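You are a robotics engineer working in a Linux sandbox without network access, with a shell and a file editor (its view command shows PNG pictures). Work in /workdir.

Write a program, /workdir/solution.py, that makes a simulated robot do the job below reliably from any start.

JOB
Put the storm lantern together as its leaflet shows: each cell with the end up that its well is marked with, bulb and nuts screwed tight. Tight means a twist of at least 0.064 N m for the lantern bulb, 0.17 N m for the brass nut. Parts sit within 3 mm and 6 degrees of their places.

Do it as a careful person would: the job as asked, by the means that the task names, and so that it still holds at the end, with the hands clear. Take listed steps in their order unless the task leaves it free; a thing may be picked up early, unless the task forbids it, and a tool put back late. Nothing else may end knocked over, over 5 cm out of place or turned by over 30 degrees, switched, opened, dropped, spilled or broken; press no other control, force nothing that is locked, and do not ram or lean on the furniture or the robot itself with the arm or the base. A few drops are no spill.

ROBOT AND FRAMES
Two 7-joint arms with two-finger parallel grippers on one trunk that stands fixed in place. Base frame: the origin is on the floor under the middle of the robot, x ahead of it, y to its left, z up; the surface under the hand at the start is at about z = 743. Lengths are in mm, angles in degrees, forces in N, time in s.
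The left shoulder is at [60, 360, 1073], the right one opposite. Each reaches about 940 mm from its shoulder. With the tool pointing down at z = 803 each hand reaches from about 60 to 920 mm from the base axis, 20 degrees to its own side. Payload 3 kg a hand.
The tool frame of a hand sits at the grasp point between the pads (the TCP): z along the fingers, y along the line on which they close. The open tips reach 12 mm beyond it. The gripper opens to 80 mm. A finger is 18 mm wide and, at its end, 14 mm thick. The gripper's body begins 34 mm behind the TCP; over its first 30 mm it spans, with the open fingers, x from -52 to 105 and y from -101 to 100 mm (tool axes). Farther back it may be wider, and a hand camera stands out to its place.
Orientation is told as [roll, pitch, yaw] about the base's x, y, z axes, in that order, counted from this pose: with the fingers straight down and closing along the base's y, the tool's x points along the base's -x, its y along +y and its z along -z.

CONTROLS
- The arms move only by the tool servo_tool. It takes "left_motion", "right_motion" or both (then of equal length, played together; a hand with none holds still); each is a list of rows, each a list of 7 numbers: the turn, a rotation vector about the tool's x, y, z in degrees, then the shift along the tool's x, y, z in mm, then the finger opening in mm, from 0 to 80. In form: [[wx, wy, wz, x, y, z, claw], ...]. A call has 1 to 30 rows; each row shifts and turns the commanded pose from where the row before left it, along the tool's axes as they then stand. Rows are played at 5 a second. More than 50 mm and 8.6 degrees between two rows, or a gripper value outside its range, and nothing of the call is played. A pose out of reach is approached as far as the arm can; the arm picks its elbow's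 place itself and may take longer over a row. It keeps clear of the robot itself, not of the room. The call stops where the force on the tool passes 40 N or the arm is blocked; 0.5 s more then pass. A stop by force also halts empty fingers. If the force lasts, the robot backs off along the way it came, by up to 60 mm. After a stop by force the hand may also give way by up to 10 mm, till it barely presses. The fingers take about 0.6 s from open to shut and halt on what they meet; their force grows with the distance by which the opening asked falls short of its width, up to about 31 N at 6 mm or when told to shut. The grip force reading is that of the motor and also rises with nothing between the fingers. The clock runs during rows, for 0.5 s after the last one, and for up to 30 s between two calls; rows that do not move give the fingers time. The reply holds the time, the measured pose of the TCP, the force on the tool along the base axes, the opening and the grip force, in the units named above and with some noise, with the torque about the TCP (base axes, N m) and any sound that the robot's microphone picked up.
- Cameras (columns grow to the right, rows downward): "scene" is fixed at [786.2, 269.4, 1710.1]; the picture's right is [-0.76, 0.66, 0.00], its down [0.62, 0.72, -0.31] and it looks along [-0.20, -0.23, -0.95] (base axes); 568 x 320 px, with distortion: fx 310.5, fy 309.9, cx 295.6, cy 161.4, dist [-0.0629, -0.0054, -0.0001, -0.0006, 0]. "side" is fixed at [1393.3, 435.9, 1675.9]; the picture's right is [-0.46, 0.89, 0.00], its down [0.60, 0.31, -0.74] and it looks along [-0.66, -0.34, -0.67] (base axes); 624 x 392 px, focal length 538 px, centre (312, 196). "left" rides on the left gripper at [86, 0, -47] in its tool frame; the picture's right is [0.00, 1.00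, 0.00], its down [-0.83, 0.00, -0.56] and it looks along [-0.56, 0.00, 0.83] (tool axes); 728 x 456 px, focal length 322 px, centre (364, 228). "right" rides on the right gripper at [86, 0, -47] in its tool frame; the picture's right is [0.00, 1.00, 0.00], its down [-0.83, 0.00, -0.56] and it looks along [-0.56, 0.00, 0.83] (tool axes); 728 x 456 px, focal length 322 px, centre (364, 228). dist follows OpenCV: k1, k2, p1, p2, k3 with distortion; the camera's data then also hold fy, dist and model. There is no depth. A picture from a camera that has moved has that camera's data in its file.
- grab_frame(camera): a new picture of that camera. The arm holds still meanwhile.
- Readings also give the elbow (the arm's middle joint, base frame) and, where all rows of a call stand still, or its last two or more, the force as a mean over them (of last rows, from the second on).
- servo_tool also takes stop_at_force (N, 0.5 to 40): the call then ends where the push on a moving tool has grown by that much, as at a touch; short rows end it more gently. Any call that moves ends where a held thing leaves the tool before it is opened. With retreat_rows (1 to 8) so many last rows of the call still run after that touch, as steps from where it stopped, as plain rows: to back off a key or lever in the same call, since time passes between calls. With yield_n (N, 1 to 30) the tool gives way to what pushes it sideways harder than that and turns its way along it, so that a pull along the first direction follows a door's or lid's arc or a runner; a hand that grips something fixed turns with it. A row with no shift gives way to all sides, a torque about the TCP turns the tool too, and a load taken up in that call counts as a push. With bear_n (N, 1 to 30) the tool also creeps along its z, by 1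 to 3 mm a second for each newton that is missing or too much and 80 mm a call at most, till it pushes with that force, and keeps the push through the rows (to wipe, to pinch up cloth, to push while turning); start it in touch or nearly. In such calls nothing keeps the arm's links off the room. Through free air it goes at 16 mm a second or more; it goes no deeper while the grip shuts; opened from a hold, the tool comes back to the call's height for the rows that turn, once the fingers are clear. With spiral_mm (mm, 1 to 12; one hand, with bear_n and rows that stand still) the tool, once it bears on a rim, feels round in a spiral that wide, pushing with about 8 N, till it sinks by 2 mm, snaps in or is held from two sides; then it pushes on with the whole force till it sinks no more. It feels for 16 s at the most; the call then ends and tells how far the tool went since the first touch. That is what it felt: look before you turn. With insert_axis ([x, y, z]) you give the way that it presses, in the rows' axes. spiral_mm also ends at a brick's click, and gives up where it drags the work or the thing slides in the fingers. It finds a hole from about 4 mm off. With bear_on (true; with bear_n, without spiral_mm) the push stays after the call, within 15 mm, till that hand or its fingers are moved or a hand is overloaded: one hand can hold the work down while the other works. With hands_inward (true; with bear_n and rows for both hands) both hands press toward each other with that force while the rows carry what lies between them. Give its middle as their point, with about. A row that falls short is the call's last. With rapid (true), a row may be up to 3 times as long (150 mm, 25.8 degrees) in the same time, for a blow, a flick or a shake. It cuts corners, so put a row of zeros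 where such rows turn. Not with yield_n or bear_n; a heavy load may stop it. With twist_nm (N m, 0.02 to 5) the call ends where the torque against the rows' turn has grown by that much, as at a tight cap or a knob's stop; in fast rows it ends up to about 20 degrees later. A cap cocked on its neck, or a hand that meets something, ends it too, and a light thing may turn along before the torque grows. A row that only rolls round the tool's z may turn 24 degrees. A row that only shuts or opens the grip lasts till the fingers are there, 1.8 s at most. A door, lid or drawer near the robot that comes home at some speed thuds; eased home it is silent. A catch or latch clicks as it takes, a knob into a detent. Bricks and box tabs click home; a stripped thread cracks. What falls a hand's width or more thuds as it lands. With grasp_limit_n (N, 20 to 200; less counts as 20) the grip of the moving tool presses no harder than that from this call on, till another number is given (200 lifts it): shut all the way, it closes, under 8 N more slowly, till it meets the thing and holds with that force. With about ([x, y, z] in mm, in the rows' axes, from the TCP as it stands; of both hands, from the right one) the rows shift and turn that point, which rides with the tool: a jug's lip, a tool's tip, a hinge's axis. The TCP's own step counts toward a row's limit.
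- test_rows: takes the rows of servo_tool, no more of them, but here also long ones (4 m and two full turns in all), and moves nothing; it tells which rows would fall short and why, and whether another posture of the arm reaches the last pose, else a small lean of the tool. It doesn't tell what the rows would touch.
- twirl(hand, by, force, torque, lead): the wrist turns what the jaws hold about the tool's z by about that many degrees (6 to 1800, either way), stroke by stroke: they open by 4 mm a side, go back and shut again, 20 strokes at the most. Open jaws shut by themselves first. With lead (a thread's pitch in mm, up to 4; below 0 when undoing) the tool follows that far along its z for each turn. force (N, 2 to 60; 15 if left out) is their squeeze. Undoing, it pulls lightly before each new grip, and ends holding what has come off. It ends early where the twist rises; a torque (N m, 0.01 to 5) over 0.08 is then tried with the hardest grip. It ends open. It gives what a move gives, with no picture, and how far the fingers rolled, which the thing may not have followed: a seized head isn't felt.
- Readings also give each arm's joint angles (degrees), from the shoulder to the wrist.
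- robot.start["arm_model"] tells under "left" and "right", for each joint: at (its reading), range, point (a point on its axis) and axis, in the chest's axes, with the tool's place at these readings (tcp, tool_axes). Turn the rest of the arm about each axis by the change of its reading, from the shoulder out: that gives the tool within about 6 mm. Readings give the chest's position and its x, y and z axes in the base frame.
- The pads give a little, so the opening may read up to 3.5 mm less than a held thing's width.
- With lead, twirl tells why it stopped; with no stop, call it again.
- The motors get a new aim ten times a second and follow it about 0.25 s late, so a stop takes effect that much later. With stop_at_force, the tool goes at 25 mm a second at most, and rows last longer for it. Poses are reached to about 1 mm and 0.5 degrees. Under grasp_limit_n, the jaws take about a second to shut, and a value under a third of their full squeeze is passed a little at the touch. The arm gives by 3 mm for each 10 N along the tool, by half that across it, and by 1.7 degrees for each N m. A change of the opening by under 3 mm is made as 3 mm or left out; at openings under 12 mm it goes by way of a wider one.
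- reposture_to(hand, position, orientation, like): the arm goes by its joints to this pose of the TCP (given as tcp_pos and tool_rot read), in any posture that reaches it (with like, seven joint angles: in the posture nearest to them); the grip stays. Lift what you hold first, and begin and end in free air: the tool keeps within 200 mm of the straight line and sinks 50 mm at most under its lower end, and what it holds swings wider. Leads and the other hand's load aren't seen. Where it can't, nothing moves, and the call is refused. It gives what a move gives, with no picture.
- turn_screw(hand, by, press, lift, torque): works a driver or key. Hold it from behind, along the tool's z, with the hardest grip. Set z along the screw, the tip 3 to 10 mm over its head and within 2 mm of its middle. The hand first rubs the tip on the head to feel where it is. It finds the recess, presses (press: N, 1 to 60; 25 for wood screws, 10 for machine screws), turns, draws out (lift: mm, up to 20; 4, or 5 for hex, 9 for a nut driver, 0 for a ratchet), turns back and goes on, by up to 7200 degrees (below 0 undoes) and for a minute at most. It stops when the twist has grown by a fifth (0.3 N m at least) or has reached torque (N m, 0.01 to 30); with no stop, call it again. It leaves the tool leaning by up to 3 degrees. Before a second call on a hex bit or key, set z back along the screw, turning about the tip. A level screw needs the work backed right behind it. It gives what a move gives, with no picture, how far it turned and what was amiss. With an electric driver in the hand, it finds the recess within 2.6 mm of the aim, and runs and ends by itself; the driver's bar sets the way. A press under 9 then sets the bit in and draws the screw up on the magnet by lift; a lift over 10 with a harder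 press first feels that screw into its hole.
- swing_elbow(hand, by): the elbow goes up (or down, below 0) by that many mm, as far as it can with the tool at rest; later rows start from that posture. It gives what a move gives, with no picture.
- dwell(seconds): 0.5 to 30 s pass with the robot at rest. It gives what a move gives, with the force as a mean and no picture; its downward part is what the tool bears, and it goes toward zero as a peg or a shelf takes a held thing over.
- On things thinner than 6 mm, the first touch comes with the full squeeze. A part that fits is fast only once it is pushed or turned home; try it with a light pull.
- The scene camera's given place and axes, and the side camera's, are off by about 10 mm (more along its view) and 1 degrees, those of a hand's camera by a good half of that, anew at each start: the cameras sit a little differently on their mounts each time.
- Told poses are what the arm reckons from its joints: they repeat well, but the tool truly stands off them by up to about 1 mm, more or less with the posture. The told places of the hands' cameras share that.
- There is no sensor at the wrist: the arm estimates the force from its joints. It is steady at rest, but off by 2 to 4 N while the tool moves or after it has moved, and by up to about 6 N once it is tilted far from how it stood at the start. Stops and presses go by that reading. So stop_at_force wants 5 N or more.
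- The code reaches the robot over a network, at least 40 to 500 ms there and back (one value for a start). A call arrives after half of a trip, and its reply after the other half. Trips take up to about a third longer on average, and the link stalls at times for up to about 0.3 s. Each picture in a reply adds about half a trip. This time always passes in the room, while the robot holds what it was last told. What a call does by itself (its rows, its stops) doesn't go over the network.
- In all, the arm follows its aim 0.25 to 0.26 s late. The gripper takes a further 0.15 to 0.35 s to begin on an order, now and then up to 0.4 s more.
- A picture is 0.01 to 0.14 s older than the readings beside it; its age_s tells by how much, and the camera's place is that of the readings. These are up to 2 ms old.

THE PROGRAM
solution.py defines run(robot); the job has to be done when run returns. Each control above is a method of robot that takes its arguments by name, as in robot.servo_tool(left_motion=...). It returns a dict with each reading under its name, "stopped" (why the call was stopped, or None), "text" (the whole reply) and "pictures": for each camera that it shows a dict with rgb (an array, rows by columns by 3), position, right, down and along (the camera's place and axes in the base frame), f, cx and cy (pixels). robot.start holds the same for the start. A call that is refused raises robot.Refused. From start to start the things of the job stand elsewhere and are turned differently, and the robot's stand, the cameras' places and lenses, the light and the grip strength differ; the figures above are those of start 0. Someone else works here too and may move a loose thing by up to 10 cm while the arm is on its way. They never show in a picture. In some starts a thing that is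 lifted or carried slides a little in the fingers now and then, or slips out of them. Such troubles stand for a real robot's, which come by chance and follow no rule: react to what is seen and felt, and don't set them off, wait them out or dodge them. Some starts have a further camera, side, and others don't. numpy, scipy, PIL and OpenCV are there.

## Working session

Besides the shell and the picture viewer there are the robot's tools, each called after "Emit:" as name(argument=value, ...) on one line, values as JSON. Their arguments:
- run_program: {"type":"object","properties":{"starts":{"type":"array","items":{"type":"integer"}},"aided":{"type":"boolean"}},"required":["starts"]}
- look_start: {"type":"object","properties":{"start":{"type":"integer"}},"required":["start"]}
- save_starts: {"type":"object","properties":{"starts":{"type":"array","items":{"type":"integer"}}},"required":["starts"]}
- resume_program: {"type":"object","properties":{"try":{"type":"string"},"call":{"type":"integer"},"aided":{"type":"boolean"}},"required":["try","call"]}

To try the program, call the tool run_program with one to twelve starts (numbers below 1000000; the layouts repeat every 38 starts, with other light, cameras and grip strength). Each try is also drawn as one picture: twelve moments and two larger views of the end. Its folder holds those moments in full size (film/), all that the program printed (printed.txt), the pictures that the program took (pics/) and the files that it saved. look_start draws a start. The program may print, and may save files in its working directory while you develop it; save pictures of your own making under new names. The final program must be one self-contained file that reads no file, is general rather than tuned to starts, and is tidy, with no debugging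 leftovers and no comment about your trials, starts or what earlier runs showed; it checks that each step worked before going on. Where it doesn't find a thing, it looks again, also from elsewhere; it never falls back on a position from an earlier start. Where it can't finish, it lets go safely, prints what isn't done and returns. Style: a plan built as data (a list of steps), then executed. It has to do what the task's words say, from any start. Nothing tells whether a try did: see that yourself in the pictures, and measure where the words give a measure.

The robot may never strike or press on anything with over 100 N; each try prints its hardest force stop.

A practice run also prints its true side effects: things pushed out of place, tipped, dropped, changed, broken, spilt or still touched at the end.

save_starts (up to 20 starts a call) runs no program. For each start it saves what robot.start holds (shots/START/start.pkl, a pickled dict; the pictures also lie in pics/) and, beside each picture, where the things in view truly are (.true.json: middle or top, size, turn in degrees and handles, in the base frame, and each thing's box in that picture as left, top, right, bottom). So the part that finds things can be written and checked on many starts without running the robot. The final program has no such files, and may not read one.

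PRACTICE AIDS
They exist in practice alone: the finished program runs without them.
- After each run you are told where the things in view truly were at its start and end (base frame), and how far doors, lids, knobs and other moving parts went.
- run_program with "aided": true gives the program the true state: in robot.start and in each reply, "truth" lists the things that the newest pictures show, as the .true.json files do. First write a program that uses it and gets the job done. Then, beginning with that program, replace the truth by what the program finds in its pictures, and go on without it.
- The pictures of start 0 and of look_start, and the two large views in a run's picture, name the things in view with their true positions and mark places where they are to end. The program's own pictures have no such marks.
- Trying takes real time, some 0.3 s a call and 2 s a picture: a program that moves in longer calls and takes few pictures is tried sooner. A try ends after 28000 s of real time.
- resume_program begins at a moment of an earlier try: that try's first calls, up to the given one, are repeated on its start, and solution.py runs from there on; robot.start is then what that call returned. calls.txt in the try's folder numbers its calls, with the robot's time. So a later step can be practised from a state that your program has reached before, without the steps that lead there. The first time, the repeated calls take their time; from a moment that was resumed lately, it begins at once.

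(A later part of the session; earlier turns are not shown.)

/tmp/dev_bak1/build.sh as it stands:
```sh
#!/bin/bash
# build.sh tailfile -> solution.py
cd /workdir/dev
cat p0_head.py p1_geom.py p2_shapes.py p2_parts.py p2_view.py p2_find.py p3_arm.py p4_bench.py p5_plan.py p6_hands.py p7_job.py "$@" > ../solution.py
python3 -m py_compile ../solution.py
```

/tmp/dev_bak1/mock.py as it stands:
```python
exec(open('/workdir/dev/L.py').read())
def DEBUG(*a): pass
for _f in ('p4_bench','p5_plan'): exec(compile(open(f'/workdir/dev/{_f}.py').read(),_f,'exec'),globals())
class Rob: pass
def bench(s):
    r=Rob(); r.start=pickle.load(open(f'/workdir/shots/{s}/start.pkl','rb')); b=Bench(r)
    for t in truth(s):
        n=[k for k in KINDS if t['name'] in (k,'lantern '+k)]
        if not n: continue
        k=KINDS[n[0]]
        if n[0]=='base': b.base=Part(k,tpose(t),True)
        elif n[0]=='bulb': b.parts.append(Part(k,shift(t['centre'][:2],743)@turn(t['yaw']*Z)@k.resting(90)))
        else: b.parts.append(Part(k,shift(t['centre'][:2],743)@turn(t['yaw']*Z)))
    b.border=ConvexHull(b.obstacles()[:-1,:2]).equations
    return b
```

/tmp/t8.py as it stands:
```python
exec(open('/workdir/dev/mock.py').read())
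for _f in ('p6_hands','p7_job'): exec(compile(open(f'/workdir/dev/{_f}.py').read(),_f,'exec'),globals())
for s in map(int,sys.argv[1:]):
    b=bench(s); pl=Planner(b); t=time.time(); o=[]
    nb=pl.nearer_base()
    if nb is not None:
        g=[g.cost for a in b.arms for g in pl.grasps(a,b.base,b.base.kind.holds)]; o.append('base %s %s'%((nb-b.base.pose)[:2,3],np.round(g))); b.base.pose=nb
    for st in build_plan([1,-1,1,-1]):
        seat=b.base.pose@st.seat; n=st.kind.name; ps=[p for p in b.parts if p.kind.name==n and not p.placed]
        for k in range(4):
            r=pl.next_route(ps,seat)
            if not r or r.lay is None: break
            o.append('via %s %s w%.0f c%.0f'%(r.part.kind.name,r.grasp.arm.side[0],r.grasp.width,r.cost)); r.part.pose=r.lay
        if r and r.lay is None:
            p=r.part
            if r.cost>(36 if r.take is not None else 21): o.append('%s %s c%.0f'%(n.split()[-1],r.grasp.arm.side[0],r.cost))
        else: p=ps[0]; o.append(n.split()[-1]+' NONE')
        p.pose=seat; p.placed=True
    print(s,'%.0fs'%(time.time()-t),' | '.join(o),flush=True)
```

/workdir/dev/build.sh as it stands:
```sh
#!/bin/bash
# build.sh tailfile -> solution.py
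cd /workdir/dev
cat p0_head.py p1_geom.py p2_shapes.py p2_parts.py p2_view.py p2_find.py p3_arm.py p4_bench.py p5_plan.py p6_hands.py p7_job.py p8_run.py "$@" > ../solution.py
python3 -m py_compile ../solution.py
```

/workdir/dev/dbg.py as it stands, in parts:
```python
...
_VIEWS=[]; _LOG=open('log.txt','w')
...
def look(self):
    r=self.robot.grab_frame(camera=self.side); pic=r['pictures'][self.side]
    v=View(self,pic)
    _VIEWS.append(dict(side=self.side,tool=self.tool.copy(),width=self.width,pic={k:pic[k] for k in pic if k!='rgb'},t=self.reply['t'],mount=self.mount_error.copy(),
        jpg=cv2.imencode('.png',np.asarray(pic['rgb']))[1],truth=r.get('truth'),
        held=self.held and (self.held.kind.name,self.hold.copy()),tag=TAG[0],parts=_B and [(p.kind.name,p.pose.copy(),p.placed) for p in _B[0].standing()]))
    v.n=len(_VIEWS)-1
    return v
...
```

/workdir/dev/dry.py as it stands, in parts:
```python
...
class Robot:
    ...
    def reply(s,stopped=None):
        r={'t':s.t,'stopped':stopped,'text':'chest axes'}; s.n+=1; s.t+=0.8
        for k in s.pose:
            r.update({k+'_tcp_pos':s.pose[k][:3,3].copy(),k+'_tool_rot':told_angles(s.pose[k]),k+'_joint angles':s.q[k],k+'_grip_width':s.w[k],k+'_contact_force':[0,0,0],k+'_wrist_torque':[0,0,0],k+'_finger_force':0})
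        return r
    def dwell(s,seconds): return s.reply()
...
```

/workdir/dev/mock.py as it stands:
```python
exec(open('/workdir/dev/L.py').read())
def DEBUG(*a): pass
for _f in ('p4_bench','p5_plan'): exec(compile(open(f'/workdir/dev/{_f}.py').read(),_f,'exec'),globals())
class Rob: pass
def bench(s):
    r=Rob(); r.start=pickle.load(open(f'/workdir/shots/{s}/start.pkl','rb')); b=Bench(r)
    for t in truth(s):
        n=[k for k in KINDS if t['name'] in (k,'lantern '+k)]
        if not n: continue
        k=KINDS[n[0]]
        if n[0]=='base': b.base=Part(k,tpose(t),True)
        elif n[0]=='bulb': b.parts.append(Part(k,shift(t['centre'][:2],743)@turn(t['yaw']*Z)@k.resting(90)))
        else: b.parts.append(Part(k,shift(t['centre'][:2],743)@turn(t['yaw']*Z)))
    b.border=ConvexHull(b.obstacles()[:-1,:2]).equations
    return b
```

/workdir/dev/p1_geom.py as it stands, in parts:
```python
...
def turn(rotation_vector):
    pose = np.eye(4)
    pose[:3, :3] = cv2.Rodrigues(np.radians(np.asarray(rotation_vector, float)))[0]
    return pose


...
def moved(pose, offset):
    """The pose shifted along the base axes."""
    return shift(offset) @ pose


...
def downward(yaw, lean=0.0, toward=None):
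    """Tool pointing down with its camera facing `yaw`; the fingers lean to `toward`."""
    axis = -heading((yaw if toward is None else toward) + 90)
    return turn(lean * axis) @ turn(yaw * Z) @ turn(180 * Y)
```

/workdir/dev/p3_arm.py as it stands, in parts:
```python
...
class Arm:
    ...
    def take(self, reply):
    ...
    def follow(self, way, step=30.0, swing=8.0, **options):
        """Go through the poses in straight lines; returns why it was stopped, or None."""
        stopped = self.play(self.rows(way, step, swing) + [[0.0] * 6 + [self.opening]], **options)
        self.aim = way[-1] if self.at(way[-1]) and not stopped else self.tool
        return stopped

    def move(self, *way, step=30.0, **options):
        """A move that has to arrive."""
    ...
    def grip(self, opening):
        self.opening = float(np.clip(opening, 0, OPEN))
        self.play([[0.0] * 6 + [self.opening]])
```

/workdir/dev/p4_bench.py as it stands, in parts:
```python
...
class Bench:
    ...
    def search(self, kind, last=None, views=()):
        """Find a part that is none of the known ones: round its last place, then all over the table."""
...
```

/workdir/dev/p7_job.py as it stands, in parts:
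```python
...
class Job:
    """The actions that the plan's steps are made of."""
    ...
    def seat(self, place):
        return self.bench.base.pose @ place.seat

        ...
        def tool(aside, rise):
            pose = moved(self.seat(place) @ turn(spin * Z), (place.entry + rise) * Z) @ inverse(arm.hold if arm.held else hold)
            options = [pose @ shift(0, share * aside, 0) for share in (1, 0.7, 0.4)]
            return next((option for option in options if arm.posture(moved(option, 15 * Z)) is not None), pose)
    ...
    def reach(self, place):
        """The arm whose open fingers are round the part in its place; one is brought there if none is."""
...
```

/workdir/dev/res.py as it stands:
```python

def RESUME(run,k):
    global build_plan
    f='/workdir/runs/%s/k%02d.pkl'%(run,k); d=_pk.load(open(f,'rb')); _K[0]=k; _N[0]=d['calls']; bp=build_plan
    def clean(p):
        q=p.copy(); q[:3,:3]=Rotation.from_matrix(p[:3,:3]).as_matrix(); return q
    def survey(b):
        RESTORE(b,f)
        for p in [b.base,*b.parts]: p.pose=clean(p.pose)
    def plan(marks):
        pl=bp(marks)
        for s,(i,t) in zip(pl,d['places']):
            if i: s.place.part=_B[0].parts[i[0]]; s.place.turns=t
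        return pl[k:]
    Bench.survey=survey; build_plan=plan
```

```bash
cd /workdir/runs; for s in 25; do echo == $s; awk '/STEP screw the second nut/{f=1} f' 034_start$s/log.txt | grep -v "went\|regard\|pick look\|lantern \[" | grep -v "stroke 128 12.* 0.38 None" | sed 's/stopped in row \([0-9]*\) ([a-z]* hand): the torque grew by the amoun[t ]*/STOP\1 /' | cut -c1-230; done
```

```text
== 25
1137 #123 STEP screw the second nut tight k17 call 638
1258 #123 stroke 96.18 96.12 0.38 None 5.6 [-0.1  -0.07 21.8 ] [ 2.8 -1.6 -1. ] 24.3 
1269 #124 stroke 110 109.72 0.3 None 5.9 [-2.10e-01  2.00e-02  2.17e+01] [ 1.  -0.8  0.6] 24.0 [('base', 85.0, 829.0, 0), ('bulb', -131.0, 850.0, 0), (' nut', -30.0, 906.0, 0), (' nut', 88.0, 906.0, 0)]
1284 #125 stroke 110 106.22 0.3 STOP30 6.2 [-0.1  -0.07 21.3 ] [ 3.4 -1.3 -1.7] 24.3 [('base', 85.0, 829.0, 0), ('bulb', -131.0, 850.0, 0), (' nut', -109.0, 906.0, 0), (' nut', 89.0, 906.0, 0)]
1294 #126 stroke 110 40.62 0.3 STOP12 6.31 [-0.31  0.12 21.1 ] [ 2.1 -1.4 -0.3] 23.7 [('base', 85.0, 829.0, 0), ('bulb', -131.0, 850.0, 0), (' nut', -112.0, 906.0, 0), (' nut', 89.0, 906.0, 0)]
1308 #127 stroke 110 109.62 0.3 None 6.62 [ 0.1  -0.16 21.  ] [ 3.2 -0.8  0. ] 24.0 [('base', 85.0, 829.0, 0), ('bulb', -131.0, 850.0, 0), (' nut', -118.0, 906.0, 0), (' nut', 89.0, 906.0, 0)]
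1322 #128 stroke 110 109.22 0.3 None 6.92 [ 0.1  -0.16 20.7 ] [ 4.2 -0.8 -0.9] 23.7 [('base', 85.0, 829.0, 0), ('bulb', -131.0, 850.0, 0), (' nut', -122.0, 906.0, 0), (' nut', 89.0, 906.0, 0)]
1330 #129 stroke 110 17.22 0.22 STOP6 6.97 [-4.1e-01  1.0e-02  2.1e+01] [ 2.1 -0.5  0.8] 23.7 [('base', 85.0, 829.0, 0), ('bulb', -131.0, 850.0, 0), (' nut', -122.0, 906.0, 0), (' nut', 89.0, 906.0, 0)]
1336 #130 stroke 110 18.32 0.22 STOP7 7.02 [-0.13  0.33 20.9 ] [ 3.4 -2.3 -2.2] 23.7 [('base', 85.0, 829.0, 0), ('bulb', -131.0, 850.0, 0), (' nut', -122.0, 906.0, 0), (' nut', 89.0, 906.0, 0)]
1348 #131 stroke 110 109.72 0.22 None 7.32 [-0.21  0.12 20.6 ] [ 2.4 -1.2  1. ] 23.7 [('base', 85.0, 829.0, 0), ('bulb', -131.0, 850.0, 0), (' nut', -125.0, 906.0, 0), (' nut', 89.0, 906.0, 0)]
1358 #132 stroke 110 53.12 0.22 STOP16 7.47 [-0.61 -0.   21.2 ] [ 1.8 -1.9 -0.1] 23.7 [('base', 85.0, 829.0, 0), ('bulb', -131.0, 850.0, 0), (' nut', -126.0, 906.0, 0), (' nut', 89.0, 906.0, 0)]
1364 #133 stroke 110 2.32 0.22 STOP2 7.48 [-0.42  0.21 21.3 ] [ 2.8 -1.3  0.7] 24.3 [('base', 85.0, 829.0, 0), ('bulb', -131.0, 850.0, 0), (' nut', -126.0, 906.0, 0), (' nut', 89.0, 906.0, 0)]
1369 #134 stroke 110 2.32 0.22 STOP3 7.48 [-0.43  0.31 21.2 ] [ 3.3 -1.7 -0.7] 24.3 [('base', 85.0, 829.0, 0), ('bulb', -131.0, 850.0, 0), (' nut', -126.0, 906.0, 0), (' nut', 89.0, 906.0, 0)]
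1373 #135 inspect brass nut 0.74 -0.01 0.89
1373 #135 STEP screw the first nut tight k18 call 762
1399 #139 stroke 110 109.97 0.3 None 5.91 [ 0.14  0.21 22.44] [-1.7 -1.5  1.1] 23.7 [('base', 85.0, 829.0, 0), ('bulb', -132.0, 850.0, 0), (' nut', -127.0, 906.0, 0), (' nut', 21.0, 906.0, 0)]
1414 #140 stroke 110 97.17 0.3 STOP27 6.18 [ 0.57 -0.05 21.14] [ 2.1 -1.2  2.1] 23.7 [('base', 85.0, 829.0, 0), ('bulb', -132.0, 850.0, 0), (' nut', -127.0, 906.0, 0), (' nut', 8.0, 906.0, 0)]
1420 #141 stroke 110 10.27 0.3 STOP4 6.2 [ 0.78 -0.14 21.44] [ 4.6 -1.   0.4] 23.7 [('base', 85.0, 829.0, 0), ('bulb', -132.0, 850.0, 0), (' nut', -127.0, 906.0, 0), (' nut', 7.0, 906.0, 0)]
1425 #142 stroke 110 9.17 0.3 STOP4 6.23 [ 0.62 -0.65 21.64] [ 0.8  0.2 -0.5] 23.7 [('base', 85.0, 829.0, 0), ('bulb', -132.0, 850.0, 0), (' nut', -127.0, 906.0, 0), (' nut', 6.0, 906.0, 0)]
1429 #143 inspect brass nut 0.64 0.48 0.89
1429 #143 STEP check that the second nut is still tight k19 call 797
1441 #145 short right [-0.91  0.1   0.56] [-0.05 -0.01  0.06] [  19.2    5.1   -1.9  133.4    0.2   41.5 -131.6] [ 1.7270e+01  4.9500e+00  0.0000e+00  1.3353e+02 -4.0000e-02  4.1560e+01
 -1.3135e+02] 0]]
1449 #147 stroke 110 21.62 0.22 STOP8 7.54 [ 0.29  0.91 21.56] [ 3.8 -2.4 -0.1] 23.7 [('base', 85.0, 829.0, 0), ('bulb', -132.0, 850.0, 0), (' nut', -127.0, 906.0, 0), (' nut', 6.0, 906.0, 0)]
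1456 #148 stroke 110 20.42 0.22 STOP7 7.6 [-0.28  0.56 21.26] [ 3.5 -2.2  0.7] 23.7 [('base', 85.0, 829.0, 0), ('bulb', -132.0, 850.0, 0), (' nut', -127.0, 906.0, 0), (' nut', 6.0, 906.0, 0)]
1462 #149 stroke 110 22.02 0.22 STOP8 7.66 [-0.35  0.25 20.96] [ 1.  -3.5  1.2] 23.7 [('base', 85.0, 829.0, 0), ('bulb', -132.0, 850.0, 0), (' nut', -127.0, 906.0, 0), (' nut', 6.0, 906.0, 0)]
1469 #150 stroke 110 21.12 0.22 STOP7 7.72 [-0.35  0.25 20.76] [ 3.1 -2.6 -1.3] 23.7 [('base', 85.0, 829.0, 0), ('bulb', -132.0, 850.0, 0), (' nut', -127.0, 906.0, 0), (' nut', 6.0, 906.0, 0)]
1480 #151 stroke 110 84.12 0.22 STOP24 7.95 [ 0.64  0.44 20.46] [ 3.6 -1.6  0.1] 24.0 [('base', 85.0, 829.0, 0), ('bulb', -132.0, 850.0, 0), (' nut', -127.0, 906.0, 0), (' nut', 6.0, 906.0, 0)]
1487 #152 stroke 110 20.72 0.22 STOP7 8.01 [-0.44  0.14 20.96] [ 1.7 -2.1 -2. ] 23.7 [('base', 85.0, 829.0, 0), ('bulb', -132.0, 850.0, 0), (' nut', -127.0, 906.0, 0), (' nut', 6.0, 906.0, 0)]
1494 #153 stroke 110 22.12 0.22 STOP8 8.07 [ 0.11  0.69 20.96] [ 0.4 -0.2  0.5] 23.7 [('base', 85.0, 829.0, 0), ('bulb', -132.0, 850.0, 0), (' nut', -127.0, 906.0, 0), (' nut', 6.0, 906.0, 0)]
1501 #154 stroke 110 22.62 0.22 STOP8 8.14 [-0.26  0.36 20.76] [ 2.  -0.1 -2.7] 23.7 [('base', 85.0, 829.0, 0), ('bulb', -132.0, 850.0, 0), (' nut', -127.0, 906.0, 0), (' nut', 6.0, 906.0, 0)]
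1508 #155 stroke 110 21.82 0.22 STOP8 8.2 [-0.26  0.36 20.76] [ 2.6 -0.4 -0.4] 23.7 [('base', 84.0, 829.0, 0), ('bulb', -132.0, 850.0, 0), (' nut', -127.0, 906.0, 0), (' nut', 6.0, 906.0, 0)]
1520 #156 stroke 110 82.42 0.22 STOP24 8.43 [ 0.64  0.44 20.56] [ 3.9  0.4 -0.6] 23.7 [('base', 84.0, 829.0, 0), ('bulb', -132.0, 850.0, 0), (' nut', -127.0, 906.0, 0), (' nut', 6.0, 906.0, 0)]
1527 #157 stroke 110 22.52 0.22 STOP8 8.49 [-0.36  0.35 20.46] [ 2.  -0.8 -0.6] 23.7 [('base', 84.0, 829.0, 0), ('bulb', -132.0, 850.0, 0), (' nut', -127.0, 906.0, 0), (' nut', 6.0, 906.0, 0)]
1532 #158 stroke 110 2.52 0.22 STOP2 8.5 [-0.26  0.36 20.56] [ 4.4 -3.2 -0.1] 24.3 [('base', 84.0, 829.0, 0), ('bulb', -132.0, 850.0, 0), (' nut', -127.0, 906.0, 0), (' nut', 6.0, 906.0, 0)]
1541 #159 stroke 110 54.82 0.22 STOP16 8.65 [ 0.11  0.69 20.36] [ 0.9 -1.8  1. ] 24.0 [('base', 84.0, 829.0, 0), ('bulb', -132.0, 850.0, 0), (' nut', -127.0, 906.0, 0), (' nut', 6.0, 906.0, 0)]
1548 #160 stroke 110 21.92 0.22 STOP8 8.71 [-0.56  0.33 21.56] [ 1.5 -2.   0. ] 23.7 [('base', 84.0, 829.0, 0), ('bulb', -132.0, 850.0, 0), (' nut', -127.0, 906.0, 0), (' nut', 6.0, 906.0, 0)]
1555 #161 stroke 110 21.42 0.22 STOP7 8.77 [-0.65  0.22 20.56] [ 3.7 -2.3 -0.3] 23.7 [('base', 84.0, 829.0, 0), ('bulb', -132.0, 850.0, 0), (' nut', -127.0, 906.0, 0), (' nut', 6.0, 906.0, 0)]
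1562 #162 stroke 110 22.42 0.22 STOP8 8.83 [-0.37  0.45 20.56] [ 2.3 -2.5 -1.3] 23.7 [('base', 84.0, 829.0, 0), ('bulb', -132.0, 850.0, 0), (' nut', -127.0, 906.0, 0), (' nut', 6.0, 906.0, 0)]
1569 #163 stroke 110 22.62 0.22 STOP8 8.89 [-0.53  0.03 20.56] [ 2.2 -1.2 -2.3] 23.7 [('base', 84.0, 829.0, 0), ('bulb', -132.0, 850.0, 0), (' nut', -127.0, 906.0, 0), (' nut', 6.0, 906.0, 0)]
1576 #164 stroke 110 20.32 0.22 STOP7 8.95 [-6.300e-01  2.000e-02  2.066e+01] [ 2.4 -2.7  1.5] 23.7 [('base', 84.0, 829.0, 0), ('bulb', -132.0, 850.0, 0), (' nut', -127.0, 906.0, 0), (' nut', 6.0, 906.0, 0)]
1583 #165 stroke 110 22.62 0.22 STOP8 9.01 [-0.09  0.67 20.56] [ 1.9 -1.8 -0.7] 23.7 [('base', 84.0, 829.0, 0), ('bulb', -132.0, 850.0, 0), (' nut', -127.0, 906.0, 0), (' nut', 6.0, 906.0, 0)]
1590 #166 stroke 110 22.32 0.22 STOP8 9.07 [-0.65  0.22 20.86] [ 3.1 -2.4  2.1] 23.7 [('base', 84.0, 829.0, 0), ('bulb', -132.0, 850.0, 0), (' nut', -127.0, 906.0, 0), (' nut', 6.0, 906.0, 0)]
1595 #167 stroke 110 4.52 0.22 STOP3 9.09 [-0.45  0.24 21.06] [ 0.4 -2.1  0.6] 24.3 [('base', 84.0, 829.0, 0), ('bulb', -132.0, 850.0, 0), (' nut', -127.0, 906.0, 0), (' nut', 6.0, 906.0, 0)]
1602 #168 stroke 110 22.52 0.22 STOP8 9.15 [-0.64  0.12 20.86] [ 3.1 -2.  -1. ] 23.7 [('base', 84.0, 829.0, 0), ('bulb', -132.0, 850.0, 0), (' nut', -127.0, 906.0, 0), (' nut', 6.0, 906.0, 0)]
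1609 #169 stroke 110 24.12 0.22 STOP8 9.22 [-0.37  0.45 20.96] [ 0.9 -1.8 -0.4] 23.7 [('base', 84.0, 829.0, 0), ('bulb', -132.0, 850.0, 0), (' nut', -127.0, 906.0, 0), (' nut', 6.0, 906.0, 0)]
1616 #170 stroke 96.36 22.62 0.22 STOP8 9.28 [-0.35  0.25 20.96] [ 3.  -2.4 -0.8] 23.7 [('base', 84.0, 829.0, 0), ('bulb', -132.0, 850.0, 0), (' nut', -127.0, 906.0, 0), (' nut', 6.0, 906.0, 0)]
1623 #171 stroke 73.74 22.52 0.22 STOP8 9.34 [-0.39  0.65 20.86] [ 3.5 -0.6  0.9] 23.7 [('base', 84.0, 829.0, 0), ('bulb', -132.0, 850.0, 0), (' nut', -127.0, 906.0, 0), (' nut', 6.0, 906.0, 0)]
1630 #172 stroke 51.22 22.02 0.22 STOP8 9.4 [-0.75  0.21 20.76] [1.5 0.9 0.2] 23.7 [('base', 84.0, 829.0, 0), ('bulb', -132.0, 850.0, 0), (' nut', -127.0, 906.0, 0), (' nut', 6.0, 906.0, 0)]
1637 #173 stroke 29.21 21.62 0.22 STOP8 9.46 [-0.67  0.42 20.76] [ 2.1 -1.2  0. ] 23.7 [('base', 84.0, 829.0, 0), ('bulb', -132.0, 850.0, 0), (' nut', -127.0, 906.0, 0), (' nut', 6.0, 906.0, 0)]
1639 #173 TROUBLE the brass nut does not come tight @ tighten:1874 < attempt:1961
1647 #174 inspect brass nut 0.77 0.24 0.94
1665 #178 stroke 110 22.5 0.22 STOP8 9.53 [-0.79  0.23 21.14] [ 2.8 -0.2 -0.5] 23.7 [('base', 84.0, 829.0, 0), ('bulb', -132.0, 850.0, 0), (' nut', -127.0, 906.0, 0), (' nut', 6.0, 906.0, 0)]
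1676 #179 stroke 110 109.6 0.22 None 9.83 [ 0.82  0.28 20.64] [-0.8  1.7 -0.9] 23.7 [('base', 84.0, 829.0, 0), ('bulb', -132.0, 850.0, 0), (' nut', -128.0, 906.0, 0), (' nut', 6.0, 906.0, 0)]
1682 #179 short right [-0.45  0.76  0.66] [ 0.02  0.08 -0.1 ] [  12.4    7.6    4.8  134.1   -0.8   38.5 -130.6] [ 1.7210e+01  7.5500e+00  0.0000e+00  1.3411e+02  5.0000e-02  3.8470e+01
 -1.3123e+02] 0]]
1689 #180 stroke 110 22.5 0.22 STOP16 9.89 [-0.74 -0.27 20.44] [ 0.8 -0.9 -1.2] 23.7 [('base', 84.0, 829.0, 0), ('bulb', -132.0, 850.0, 0), (' nut', -128.0, 906.0, 0), (' nut', 6.0, 906.0, 0)]
1700 #181 stroke 110 83.5 0.22 STOP24 10.12 [ 0.28  0.64 21.14] [ 1.7 -2.  -0.8] 23.7 [('base', 84.0, 829.0, 0), ('bulb', -132.0, 850.0, 0), (' nut', -128.0, 906.0, 0), (' nut', 6.0, 906.0, 0)]
1708 #182 stroke 110 22.0 0.22 STOP8 10.19 [-0.4   0.37 20.94] [ 1.2 -1.4  0.6] 23.7 [('base', 84.0, 829.0, 0), ('bulb', -132.0, 850.0, 0), (' nut', -128.0, 906.0, 0), (' nut', 6.0, 906.0, 0)]
1719 #183 stroke 110 86.1 0.22 STOP24 10.42 [ 0.66  0.87 20.54] [ 1.7 -0.9 -1.4] 24.0 [('base', 84.0, 829.0, 0), ('bulb', -132.0, 850.0, 0), (' nut', -128.0, 906.0, 0), (' nut', 6.0, 906.0, 0)]
1727 #184 stroke 110 23.0 0.22 STOP8 10.49 [-0.59  0.25 21.14] [ 2.2 -0.6  0.3] 23.7 [('base', 84.0, 829.0, 0), ('bulb', -132.0, 850.0, 0), (' nut', -128.0, 906.0, 0), (' nut', 6.0, 906.0, 0)]
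1737 #185 stroke 110 53.1 0.22 STOP16 10.64 [-0.33  0.68 20.84] [3.5 0.  0.2] 23.7 [('base', 84.0, 829.0, 0), ('bulb', -132.0, 850.0, 0), (' nut', -128.0, 906.0, 0), (' nut', 6.0, 906.0, 0)]
1744 #186 stroke 110 21.9 0.22 STOP8 10.7 [-0.41  0.47 20.74] [ 4.  -2.1 -0.5] 23.7 [('base', 84.0, 829.0, 0), ('bulb', -132.0, 850.0, 0), (' nut', -128.0, 906.0, 0), (' nut', 6.0, 906.0, 0)]
1751 #187 stroke 110 22.6 0.22 STOP8 10.76 [-0.68  0.14 21.04] [ 4.3 -2.8 -1.1] 23.7 [('base', 84.0, 829.0, 0), ('bulb', -132.0, 850.0, 0), (' nut', -128.0, 906.0, 0), (' nut', 6.0, 906.0, 0)]
1758 #188 stroke 110 22.8 0.22 STOP8 10.82 [-0.31  0.48 21.14] [ 3.7 -2.1  0.2] 23.7 [('base', 84.0, 829.0, 0), ('bulb', -132.0, 850.0, 0), (' nut', -128.0, 906.0, 0), (' nut', 6.0, 906.0, 0)]
1764 #189 stroke 110 23.6 0.22 STOP8 10.89 [-0.32  0.58 21.04] [ 3.4 -1.3  0.9] 23.7 [('base', 84.0, 829.0, 0), ('bulb', -133.0, 850.0, 0), (' nut', -128.0, 906.0, 0), (' nut', 6.0, 906.0, 0)]
1772 #190 stroke 110 23.5 0.22 STOP8 10.95 [ 0.15  0.92 20.94] [ 4.1 -2.1 -0.3] 23.7 [('base', 84.0, 829.0, 0), ('bulb', -133.0, 850.0, 0), (' nut', -128.0, 906.0, 0), (' nut', 6.0, 906.0, 0)]
1785 #191 stroke 110 109.6 0.22 None 11.26 [ 0.08  0.61 20.64] [0.9 0.2 1.3] 23.7 [('base', 84.0, 829.0, 0), ('bulb', -133.0, 850.0, 0), (' nut', -128.0, 906.0, 0), (' nut', 6.0, 906.0, 0)]
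1793 #192 stroke 73.68 23.9 0.22 STOP8 11.32 [-0.28  0.18 21.04] [ 1.3 -1.8  0. ] 23.7 [('base', 84.0, 829.0, 0), ('bulb', -133.0, 850.0, 0), (' nut', -128.0, 906.0, 0), (' nut', 6.0, 906.0, 0)]
1800 #193 stroke 49.78 26.4 0.22 STOP8 11.4 [-1.000e-02  5.100e-01  2.114e+01] [ 1.7 -1.5  0.4] 24.0 [('base', 84.0, 829.0, 0), ('bulb', -133.0, 850.0, 0), (' nut', -128.0, 906.0, 0), (' nut', 6.0, 906.0, 0)]
1807 #194 stroke 23.38 22.5 0.22 STOP7 11.46 [-0.37  0.07 21.04] [ 0.3 -0.5 -0.8] 23.7 [('base', 84.0, 829.0, 0), ('bulb', -133.0, 850.0, 0), (' nut', -128.0, 906.0, 0), (' nut', 6.0, 906.0, 0)]
1809 #194 TROUBLE the brass nut does not come tight @ tighten:1874 < attempt:1961
1818 #195 inspect brass nut 0.8 0.4 0.94
1832 #199 stroke 110 3.23 0.22 STOP3 11.47 [-0.23  0.41 21.5 ] [ 2.4 -1.9  0.8] 24.3 [('base', 84.0, 829.0, 0), ('bulb', -133.0, 850.0, 0), (' nut', -128.0, 906.0, 0), (' nut', 6.0, 906.0, 0)]
1838 #200 stroke 110 3.63 0.22 STOP3 11.48 [-0.23  0.41 21.5 ] [ 1.  -0.2  1.1] 24.3 [('base', 84.0, 829.0, 0), ('bulb', -133.0, 850.0, 0), (' nut', -128.0, 906.0, 0), (' nut', 6.0, 906.0, 0)]
1842 #201 inspect brass nut 0.7 0.16 0.89
```

View /workdir/runs/034_start3/film.png

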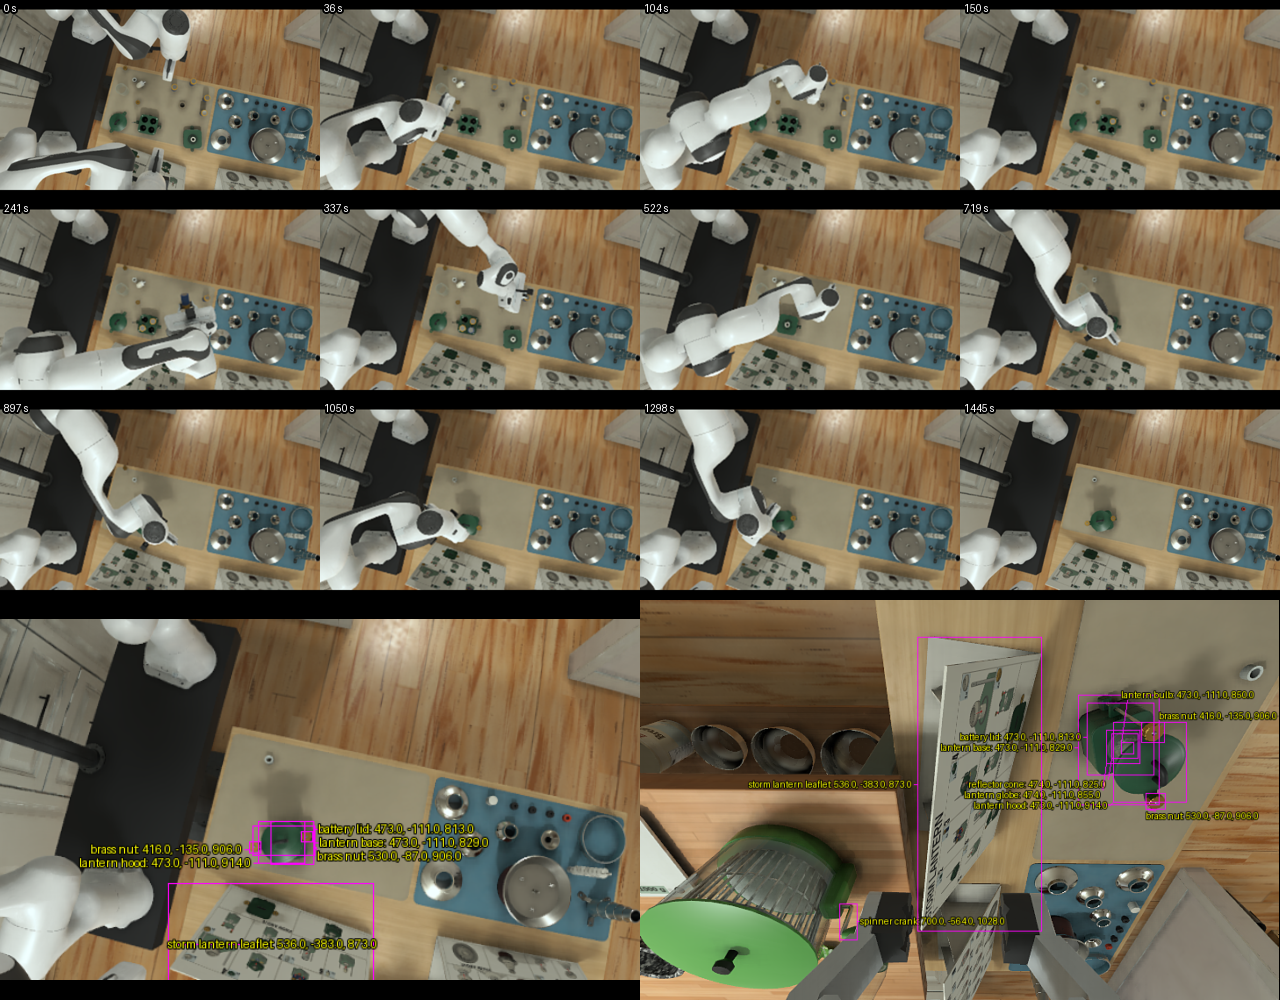

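```bash
cd /workdir/runs; ls 034_start3 034_start3/film | head -60; grep -n "" 034_start3/calls.txt | sed -n 686,700p | cut -c1-260; grep -h "closed brass" 034_start*/log.txt | awk '{print $6,$7}' | tr '\n' ';'; echo; ls; grep -l "torque" */printed.txt | head -20
```

```text
034_start3:
calls.txt
film
film.png
k00.pkl
k01.pkl
k02.pkl
k03.pkl
k04.pkl
k05.pkl
k06.pkl
k07.pkl
k08.pkl
k09.pkl
k10.pkl
k11.pkl
k12.pkl
k13.pkl
k14.pkl
k15.pkl
k16.pkl
k17.pkl
k18.pkl
k19.pkl
log.txt
pics
printed.txt
solution.py
views.pkl

034_start3/film:
00_0s.png
01_36s.png
02_104s.png
03_150s.png
04_241s.png
05_337s.png
06_522s.png
07_719s.png
08_897s.png
09_1050s.png
10_1298s.png
11_1445s.png
686:686 1186.6 s servo_tool
687:687 1188.2 s servo_tool
688:688 1189.8 s dwell
689:689 1191.0 s servo_tool
690:690 1193.2 s servo_tool
691:691 1195.2 s reposture_to
692:692 1196.3 s reposture_to
693:693 1198.5 s reposture_to
694:694 1200.8 s reposture_to
695:695 1202.0 s reposture_to
696:696 1203.2 s servo_tool
697:697 1204.3 s servo_tool
698:698 1204.4 s grab_frame
699:699 1206.4 s dwell
700:700 1207.6 s servo_tool
23.9 30.9;23.9 30.6;24.2 30.2;24.2 30.5;24.2 22.0;23.9 21.8;23.8 26.0;24.0 26.3;24.1 32.3;24.1 31.9;24.0 22.8;24.0 23.6;24.2 25.5;23.6 24.8;24.1 24.8;24.2 25.2;23.8 27.3;24.1 26.9;24.1 29.5;23.8 30.4;24.3 20.8;24.3 20.4;24.1 28.6;23.7 29.1;
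003_start0
004_start0
005_start0
006_start0
007_start0
007_start34
008_start1
008_start12
008_start16
008_start2
008_start23
008_start25
008_start27
008_start31
008_start4
008_start5
008_start7
008_start9
009_start0
009_start34
010_start0
011_start0
012_start0
013_start0
014_start0
015_start0
016_start0
017_start0
018_start0
019_start0
020_start0
021_start0
022_start0
022_start1
022_start10
022_start11
022_start12
022_start2
022_start3
022_start4
022_start5
022_start6
022_start7
022_start8
023_start7
024_start0
024_start1
024_start10
024_start11
024_start12
024_start13
024_start2
024_start3
024_start4
024_start6
024_start7
024_start8
025_start3
026_start3
027_start3
028_start3
029_start0
030_start3
031_start10
031_start13
031_start2
031_start6
032_start13
033_start10
033_start11
033_start13
033_start18
033_start2
033_start24
033_start29
033_start4
033_start5
033_start6
033_start7
033_start8
034_start1
034_start12
034_start14
034_start15
034_start16
034_start17
034_start19
034_start20
034_start21
034_start22
034_start25
034_start3
003_start0/printed.txt
004_start0/printed.txt
006_start0/printed.txt
011_start0/printed.txt
014_start0/printed.txt
015_start0/printed.txt
016_start0/printed.txt
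026_start3/printed.txt
028_start3/printed.txt
032_start13/printed.txt
033_start10/printed.txt
033_start11/printed.txt
033_start13/printed.txt
033_start18/printed.txt
033_start2/printed.txt
033_start24/printed.txt
033_start29/printed.txt
033_start4/printed.txt
033_start5/printed.txt
033_start6/printed.txt
```

```bash
cd /workdir/runs; for s in 1 12 14 15 16 17 19 20 21 22; do echo "== $s $(grep -h 'closed brass' 034_start$s/log.txt | awk '{print $7}'|head -1)"; awk '/STEP screw the second nut/{f=1} f' 034_start$s/log.txt | python3 -c "
import sys,re
for l in sys.stdin:
    if 'STEP' in l: print('|',end=' ')
    m=re.search(r'stroke \S+ (\S+) (0\.3|0\.22) (None|stop).*?\[(.*)',l)
    if m:
        n=re.findall(r\"' nut', (\S+),\",l); print('%.0f%s(%s)'%(float(m[1]),'*' if m[3]=='stop' else '',' '.join(x[:-2] for x in n)),end=' ')
print()"; done; awk '/STEP set the first nut/{f=1} /STEP run the first/{f=0} f' 034_start22/log.txt | grep -v "went" | cut -c1-170
```

```text
== 1 30.9
| 110(-83 -44) 101*(-83 -136) 7*(-83 -135) 16*(-82 -138) 8*(-82 -137) 109(-82 -143) 16*(-82 -143) 109(-82 -147) 3*(-82 -147) 110(-82 -150) 30*(-82 -151) 1*(-82 -151) 2*(-82 -151) | 4*(-86 -151) 5*(-92 -151) | 2*(-92 -151) 0*(-92 -152) 
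== 12 30.2
| 110(159 172) 109*(159 76) 14*(159 76) 13*(159 76) | 110(72 76) 23*(69 76) 23*(67 76) 25*(66 76) 25*(65 76) 29*(63 76) 36*(55 76) 6*(55 76) 5*(55 76) | 109(55 76) 14*(55 76) 76*(55 76) 16*(55 75) 30*(55 75) 83*(55 75) 11*(55 75) 16*(55 75) 17*(55 75) 15*(55 75) 17*(55 75) 6*(55 75) 16*(55 75) 16*(55 75) 19*(55 75) 16*(55 75) 13*(55 75) 16*(55 75) 5*(55 75) 16*(55 75) 16*(55 75) 48*(55 75) 18*(55 75) 14*(55 75) 4*(55 75) 
== 14 22.0
| 110(112 116) 110(111 41) 20*(112 38) 27*(111 32) 2*(112 33) 110(112 30) 31*(113 29) 110(112 26) 2*(113 27) 2*(113 27) | 8*(108 27) 16*(100 27) 33*(83 27) 24*(63 27) 38*(50 27) 8*(49 27) 8*(49 27) | 1*(49 27) 2*(49 27) 
== 15 26.0
| 110(146 158) 97*(146 85) 110(146 79) 11*(146 79) 14*(146 78) | 110(57 78) 7*(54 78) 10*(54 78) | 12*(54 78) 10*(54 78) 
== 16 32.3
| 110(142 165) 82*(68 165) 7*(68 165) 7*(68 165) | 36*(68 130) 14*(68 120) 27*(68 106) 22*(68 84) 4*(68 78) 12*(68 65) | 9*(68 65) 10*(68 65) 
== 17 22.8
| 110(-24 -3) 109(-111 -4) 23*(-114 -3) 22*(-115 -3) 11*(-115 -3) 109(-120 -3) 109(-124 -4) 2*(-125 -4) 2*(-125 -4) | 11*(-125 -15) 52*(-125 -56) 6*(-125 -63) 27*(-125 -90) 110(-125 -94) 33*(-125 -95) 6*(-125 -96) 2*(-125 -96) | 3*(-125 -96) 1*(-125 -96) 
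== 19 25.5
| 110(20 150) 110(19 62) 35*(19 51) 2*(20 51) 9*(20 44) | 63*(-43 44) 43*(-82 44) 13*(-82 44) 20*(-88 44) 109(-90 44) 109(-91 44) 110(-92 44) 24*(-92 44) 1*(-92 44) 1*(-93 44) | 9*(-93 44) 7*(-93 44) 
== 20 24.8
| 110(-26 -51) 110(-26 -134) 12*(-26 -134) 12*(-26 -135) | 91*(-112 -135) 31*(-124 -135) 3*(-127 -135) 47*(-140 -135) 50*(-143 -135) 21*(-144 -135) 27*(-144 -135) 22*(-145 -135) 56*(-146 -135) 110(-148 -135) 1*(-148 -135) 2*(-148 -135) | 110(-148 -135) 14*(-148 -135) 15*(-148 -135) 
== 21 27.3
| 110(-48 54) 96*(-144 55) 3*(-147 55) 4*(-148 56) | 110(-148 -35) 16*(-148 -39) 110(-148 -51) 1*(-148 -51) 110(-148 -53) 31*(-148 -53) 110(-148 -55) 2*(-148 -55) 2*(-148 -55) | 110(-148 -55) 7*(-148 -55) 8*(-148 -55) 
== 22 29.5
| 110(141 135) 110(54 134) 30*(44 135) 3*(42 135) 4*(41 135) | 110(41 31) 12*(41 30) 109(41 20) 23*(41 19) 23*(41 18) 65*(41 11) 95*(41 8) 4*(41 8) 6*(41 8) | 2*(41 8) 3*(41 8) 
838 #108 STEP set the first nut on its rod k14 call 477
838 #108 route brass nut right [491.4 8.4 743.7|t0.5 y0.0] 6.52 24.2 False False
850 #109 pick look brass nut [491.3 8.4 743.5|t1.8 y0.0] 0.84
858 #110 pick look brass nut [491.3 8.3 744.1|t1.8 y0.0] 0.78
862 #110 closed brass nut 24.1 29.5 [0.7 0.4 2.7]
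863 #111 regard brass nut [-1.47 -0.12  0.87] [-0.12 -0.19 -0.01] 0.63
872 #112 lantern [-0.06  0.01  1.01] [543.0 -173.5 744.4|t0.2 y143.1] 0.66 4
874 #113 regard brass nut [-0.24 -0.08  0.26] [-0.21 -0.4   0.03] 0.66
874 #113 lantern [ 0.11 -0.37  0.01] [543.1 -173.2 744.4|t0.3 y143.0] 0.64 4
876 #114 regard brass nut [ 0.06  0.02 -0.07] [-0.05 -0.1  -0.01] 0.69
876 #114 lantern [-0.05 -0.17 -0.06] [543.3 -173.1 744.4|t0.3 y143.2] 0.61 4
882 #114 down 10.5 stopped in row 6 (right hand): 15.96 [1.  0.4 2.6]
884 #114 run on 16.07 [-2.2  0.9  6.3] None
887 #114 run on 15.97 [-0.2  0.6  3.2] None
890 #114 run on 14.66 [-2.5  0.7  2.4] None
890 #114 TROUBLE the brass nut does not get down to its thread @ start_thread:1832 < attempt:1961
897 #115 lantern [-0.27 -0.04  0.03] [543.5 -173.2 744.4|t0.2 y143.1] 0.63 4
898 #116 regard brass nut [ 0.15 -0.18  0.1 ] [ 0.04 -1.03  0.08] 0.68
898 #116 lantern [ 0.2  -0.08  0.26] [543.4 -173.0 744.7|t0.2 y143.1] 0.65 4
902 #117 regard brass nut [-0.07 -0.02  0.08] [-0.18 -0.26 -0.01] 0.69
902 #117 lantern [-0.05 -0.46  0.03] [543.7 -172.7 744.7|t0.2 y143.3] 0.65 4
908 #117 down 10.5 stopped in row 9 (right hand): 15.27 [-0.1  0.6  0.1]
911 #117 run on 12.27 [-3.2  2.   0.9] None
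914 #117 run on 5.07 [-5.4 -0.2  5.4] None
```

```bash
cd /workdir/runs; grep -h "CALL" 034_start*/log.txt | grep -v "held thing" | cut -c1-150 | head; for r in 014_start0 016_start0 026_start3 028_start3 030_start3; do echo == $r; grep -i "torque\|tq" $r/printed.txt $r/log.txt 2>/dev/null | cut -c1-200 | head -14; done; grep STEP 034_start1/log.txt | tail -5; cat ../dev/t8.py | head -40
```

```text
== 014_start0
014_start0/printed.txt:right_wrist_torque: [-0.06, 0.17, 0.1]
== 016_start0
016_start0/printed.txt:0.075 13.6 [0.7 0.2 130.3|t179.9 y170.7] the twist at the wrist rose to the torque asked for 22.0 2 44.6 [(-60.0, 829.0), (-105.0, 850.0)] []
016_start0/printed.txt:0.1 12.6 [0.1 -0.0 130.7|t179.8 y-167.4] the twist at the wrist rose to the torque asked for 2.0 2 44.6 [(-60.0, 829.0), (-112.0, 850.0)] []
016_start0/printed.txt:0.12 12.6 [0.0 0.0 130.7|t179.7 y-167.7] the twist at the wrist rose to the torque asked for 3.0 2 44.6 [(-60.0, 829.0), (-112.0, 850.0)] []
016_start0/printed.txt:0.16 13.1 [-0.0 -0.0 130.9|t179.8 y-170.5] the twist at the wrist rose to the torque asked for 2.0 2 44.6 [(-60.0, 829.0), (-114.0, 850.0)] []
016_start0/printed.txt:0.22 12.7 [-0.1 -0.1 131.1|t179.9 y-169.2] the twist at the wrist rose to the torque asked for 2.0 2 44.6 [(-60.0, 829.0), (-112.0, 850.0)] []
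016_start0/printed.txt:0.3 12.9 [0.2 -0.2 131.4|t179.8 y-173.1] the twist at the wrist rose to the torque asked for 9.0 2 44.6 [(-60.0, 829.0), (-114.0, 850.0)] []
== 026_start3
026_start3/printed.txt:dict_keys(['stopped', 'text', 't', 'left_tcp_pos', 'left_tool_rot', 'left_contact_force', 'left_mean force', 'left_wrist_torque', 'left_grip_width', 'left_finger_force', 'left_j
== 028_start3
028_start3/printed.txt:tw 0.10 sp 4 176.7 T-0.18 24.1 [-179, 32, -64]  stopped in row 12 (right hand): the torque grew by the amount asked; the commanded pose is now the measured on
028_start3/printed.txt:tw 0.10 sp 4 -144.6 T-0.06 23.7 [-179, 32, -66]  stopped in row 2 (right hand): the torque grew by the amount asked; the commanded pose is now the measured one
028_start3/printed.txt:tw 0.13 sp 4 -145.0 T-0.15 23.7 [-179, 33, -67]  stopped in row 2 (right hand): the torque grew by the amount asked; the commanded pose is now the measured one
028_start3/printed.txt:tw 0.16 sp 4 -146.7 T-0.11 23.7 [-179, 33, -69]  stopped in row 3 (right hand): the torque grew by the amount asked; the commanded pose is now the measured one
028_start3/printed.txt:tw 0.20 sp 4 -145.3 T-0.13 23.7 [-179, 33, -70]  stopped in row 2 (right hand): the torque grew by the amount asked; the commanded pose is now the measured one
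028_start3/printed.txt:tw 0.25 sp 4 -148.3 T-0.19 23.7 [-179, 34, -73]  stopped in row 3 (right hand): the torque grew by the amount asked; the commanded pose is now the measured one
028_start3/printed.txt:tw 0.30 sp 4 -160.6 T-0.27 23.7 [-179, 34, -83]  stopped in row 5 (right hand): the torque grew by the amount asked; the commanded pose is now the measured one
028_start3/printed.txt:tw 0.20 sp 12 -160.8 T-0.23 23.7 [-179, 35, -84]  stopped in row 2 (right hand): the torque grew by the amount asked; the commanded pose is now the measured one
028_start3/printed.txt:tw 0.30 sp 12 -167.9 T-0.22 23.7 [-179, 35, -91]  stopped in row 3 (right hand): the torque grew by the amount asked; the commanded pose is now the measured one
028_start3/printed.txt:tw 0.40 sp 12 -172.2 T-0.05 23.7 [-179, 36, -94]  stopped in row 3 (right hand): the torque grew by the amount asked; the commanded pose is now the measured one
028_start3/printed.txt:tw 0.40 sp 24 149.1 T-0.14 23.7 [-179, 35, -101]  stopped in row 3 (right hand): the torque grew by the amount asked; the commanded pose is now the measured one
028_start3/printed.txt:twirl 0.07 (0.0, True) -145.1 T-0.05 37.7 [-179, 36, -100]  the twist at the wrist rose to the torque asked for
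028_start3/printed.txt:twirl 0.12 (0.0, True) -145.1 T-0.07 37.7 [-179, 36, -99]  the twist at the wrist rose to the torque asked for
028_start3/printed.txt:twirl 0.20 (2.0, True) -145.6 T-0.16 37.7 [-179, 37, -99]  the twist at the wrist rose to the torque asked for
== 030_start3
866 #119 STEP run the first nut down k15 call 528
997 #120 STEP set the second nut on its rod k16 call 602
1034 #126 STEP screw the second nut tight k17 call 625
1273 #140 STEP screw the first nut tight k18 call 767
1303 #146 STEP check that the second nut is still tight k19 call 794
def run(robot):
    b=Bench(robot); _B[:]=[b]
    try:
        RESTORE(b,'/workdir/runs/031_start13/k06.pkl'); job=Job(b); h=job.hands
        a=b.arms[0]; print(P(a.tool),a.joints,a.width); a.opening=0.
        place=build_plan(b.marks)[6].place; hold,w=place.straight_holds()[0]
        a.held=[p for p in b.parts if p.kind.name=='cell' and not p.placed][0]; a.hold=hold
        _,spin,drop=h.planner.seating(a,hold,w,place)
        goal=b.raised(a,moved(job.seat(place)@turn(spin*Z),86*Z)@inverse(hold)); end=a.posture(goal)
        way=b.crossing(a,a.joints,end); print(P(goal)); [print(q.round()) for q in way]
        q0=a.joints; q1=way[1] if np.abs(way[1]-q0).max()>.5 else way[2]
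        for s in np.linspace(0,1,9): print(P(a.forward(q0+s*(q1-q0))[0]))
        for s in (1,.75,.5,.25,.1):
            q=q0+s*(q1-q0); t=a.forward(q)[0]
            try:
                a.take(robot.reposture_to(hand='left',position=t[:3,3].tolist(),orientation=told_angles(t),like=q.tolist())); print(s,'ok',a.joints,a.reply['text'][-300:]); break
            except robot.Refused as e: print(s,e)
    except Exception: print(_tb.format_exc()[-700:])
```

```bash
cd /workdir/dev; cat > t9.py <<'E'
def tq(a,n=4):
    out=[]
    for _ in range(n): a.take(a.robot.dwell(seconds=.5)); out.append(a.torque@a.tool[:3,2])
    return np.round(out,2).tolist()
def yaws(a):
    a.look(); return [int(t['yaw']) for t in _VIEWS[-1]['truth'] if t['name'] in('brass nut','lantern base')]
def exp(job,place):
    arm=job.reach(place); thread, seat = place.thread, job.seat(place)
    across = seat @ downward(180 if seat[:3, 0] @ arm.tool[:3, 0] > 0 else 0)
    start = moved(across @ turn(-thread.stroke / 2 * Z), (place.unscrewed + thread.grip) * Z)
    arm.move(start); print('open',tq(arm,10)); print([l for l in arm.reply['text'].split('\n') if arm.side in l and('force' in l or 'torq' in l)], [k for k in arm.reply if arm.side in k])
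    print('long',[ (arm.take(arm.robot.dwell(seconds=3)),round(arm.torque@arm.tool[:3,2],2))[1] for _ in range(4)])
    for k in range(1,4): arm.follow([start@turn(4*k*Z)],swing=1.5); print('free',tq(arm))
    for rep in range(2):
        arm.move(start); print('open',tq(arm)); arm.grip(0); print('shut',tq(arm),arm.force,arm.width,yaws(arm))
        for k in range(1,14):
            arm.follow([start@turn(8*k*Z)],swing=1.5); print(8*k,'%.2f'%(arm.torque@arm.tool[:3,2]),tq(arm,3),arm.force,arm.width,yaws(arm))
        arm.grip(32); print('open',tq(arm),yaws(arm))
    raise SystemError
Job.tighten=exp
RESUME('034_start1',18)
E
./build.sh dbg.py res.py t9.py
```

```text
(no output)
```

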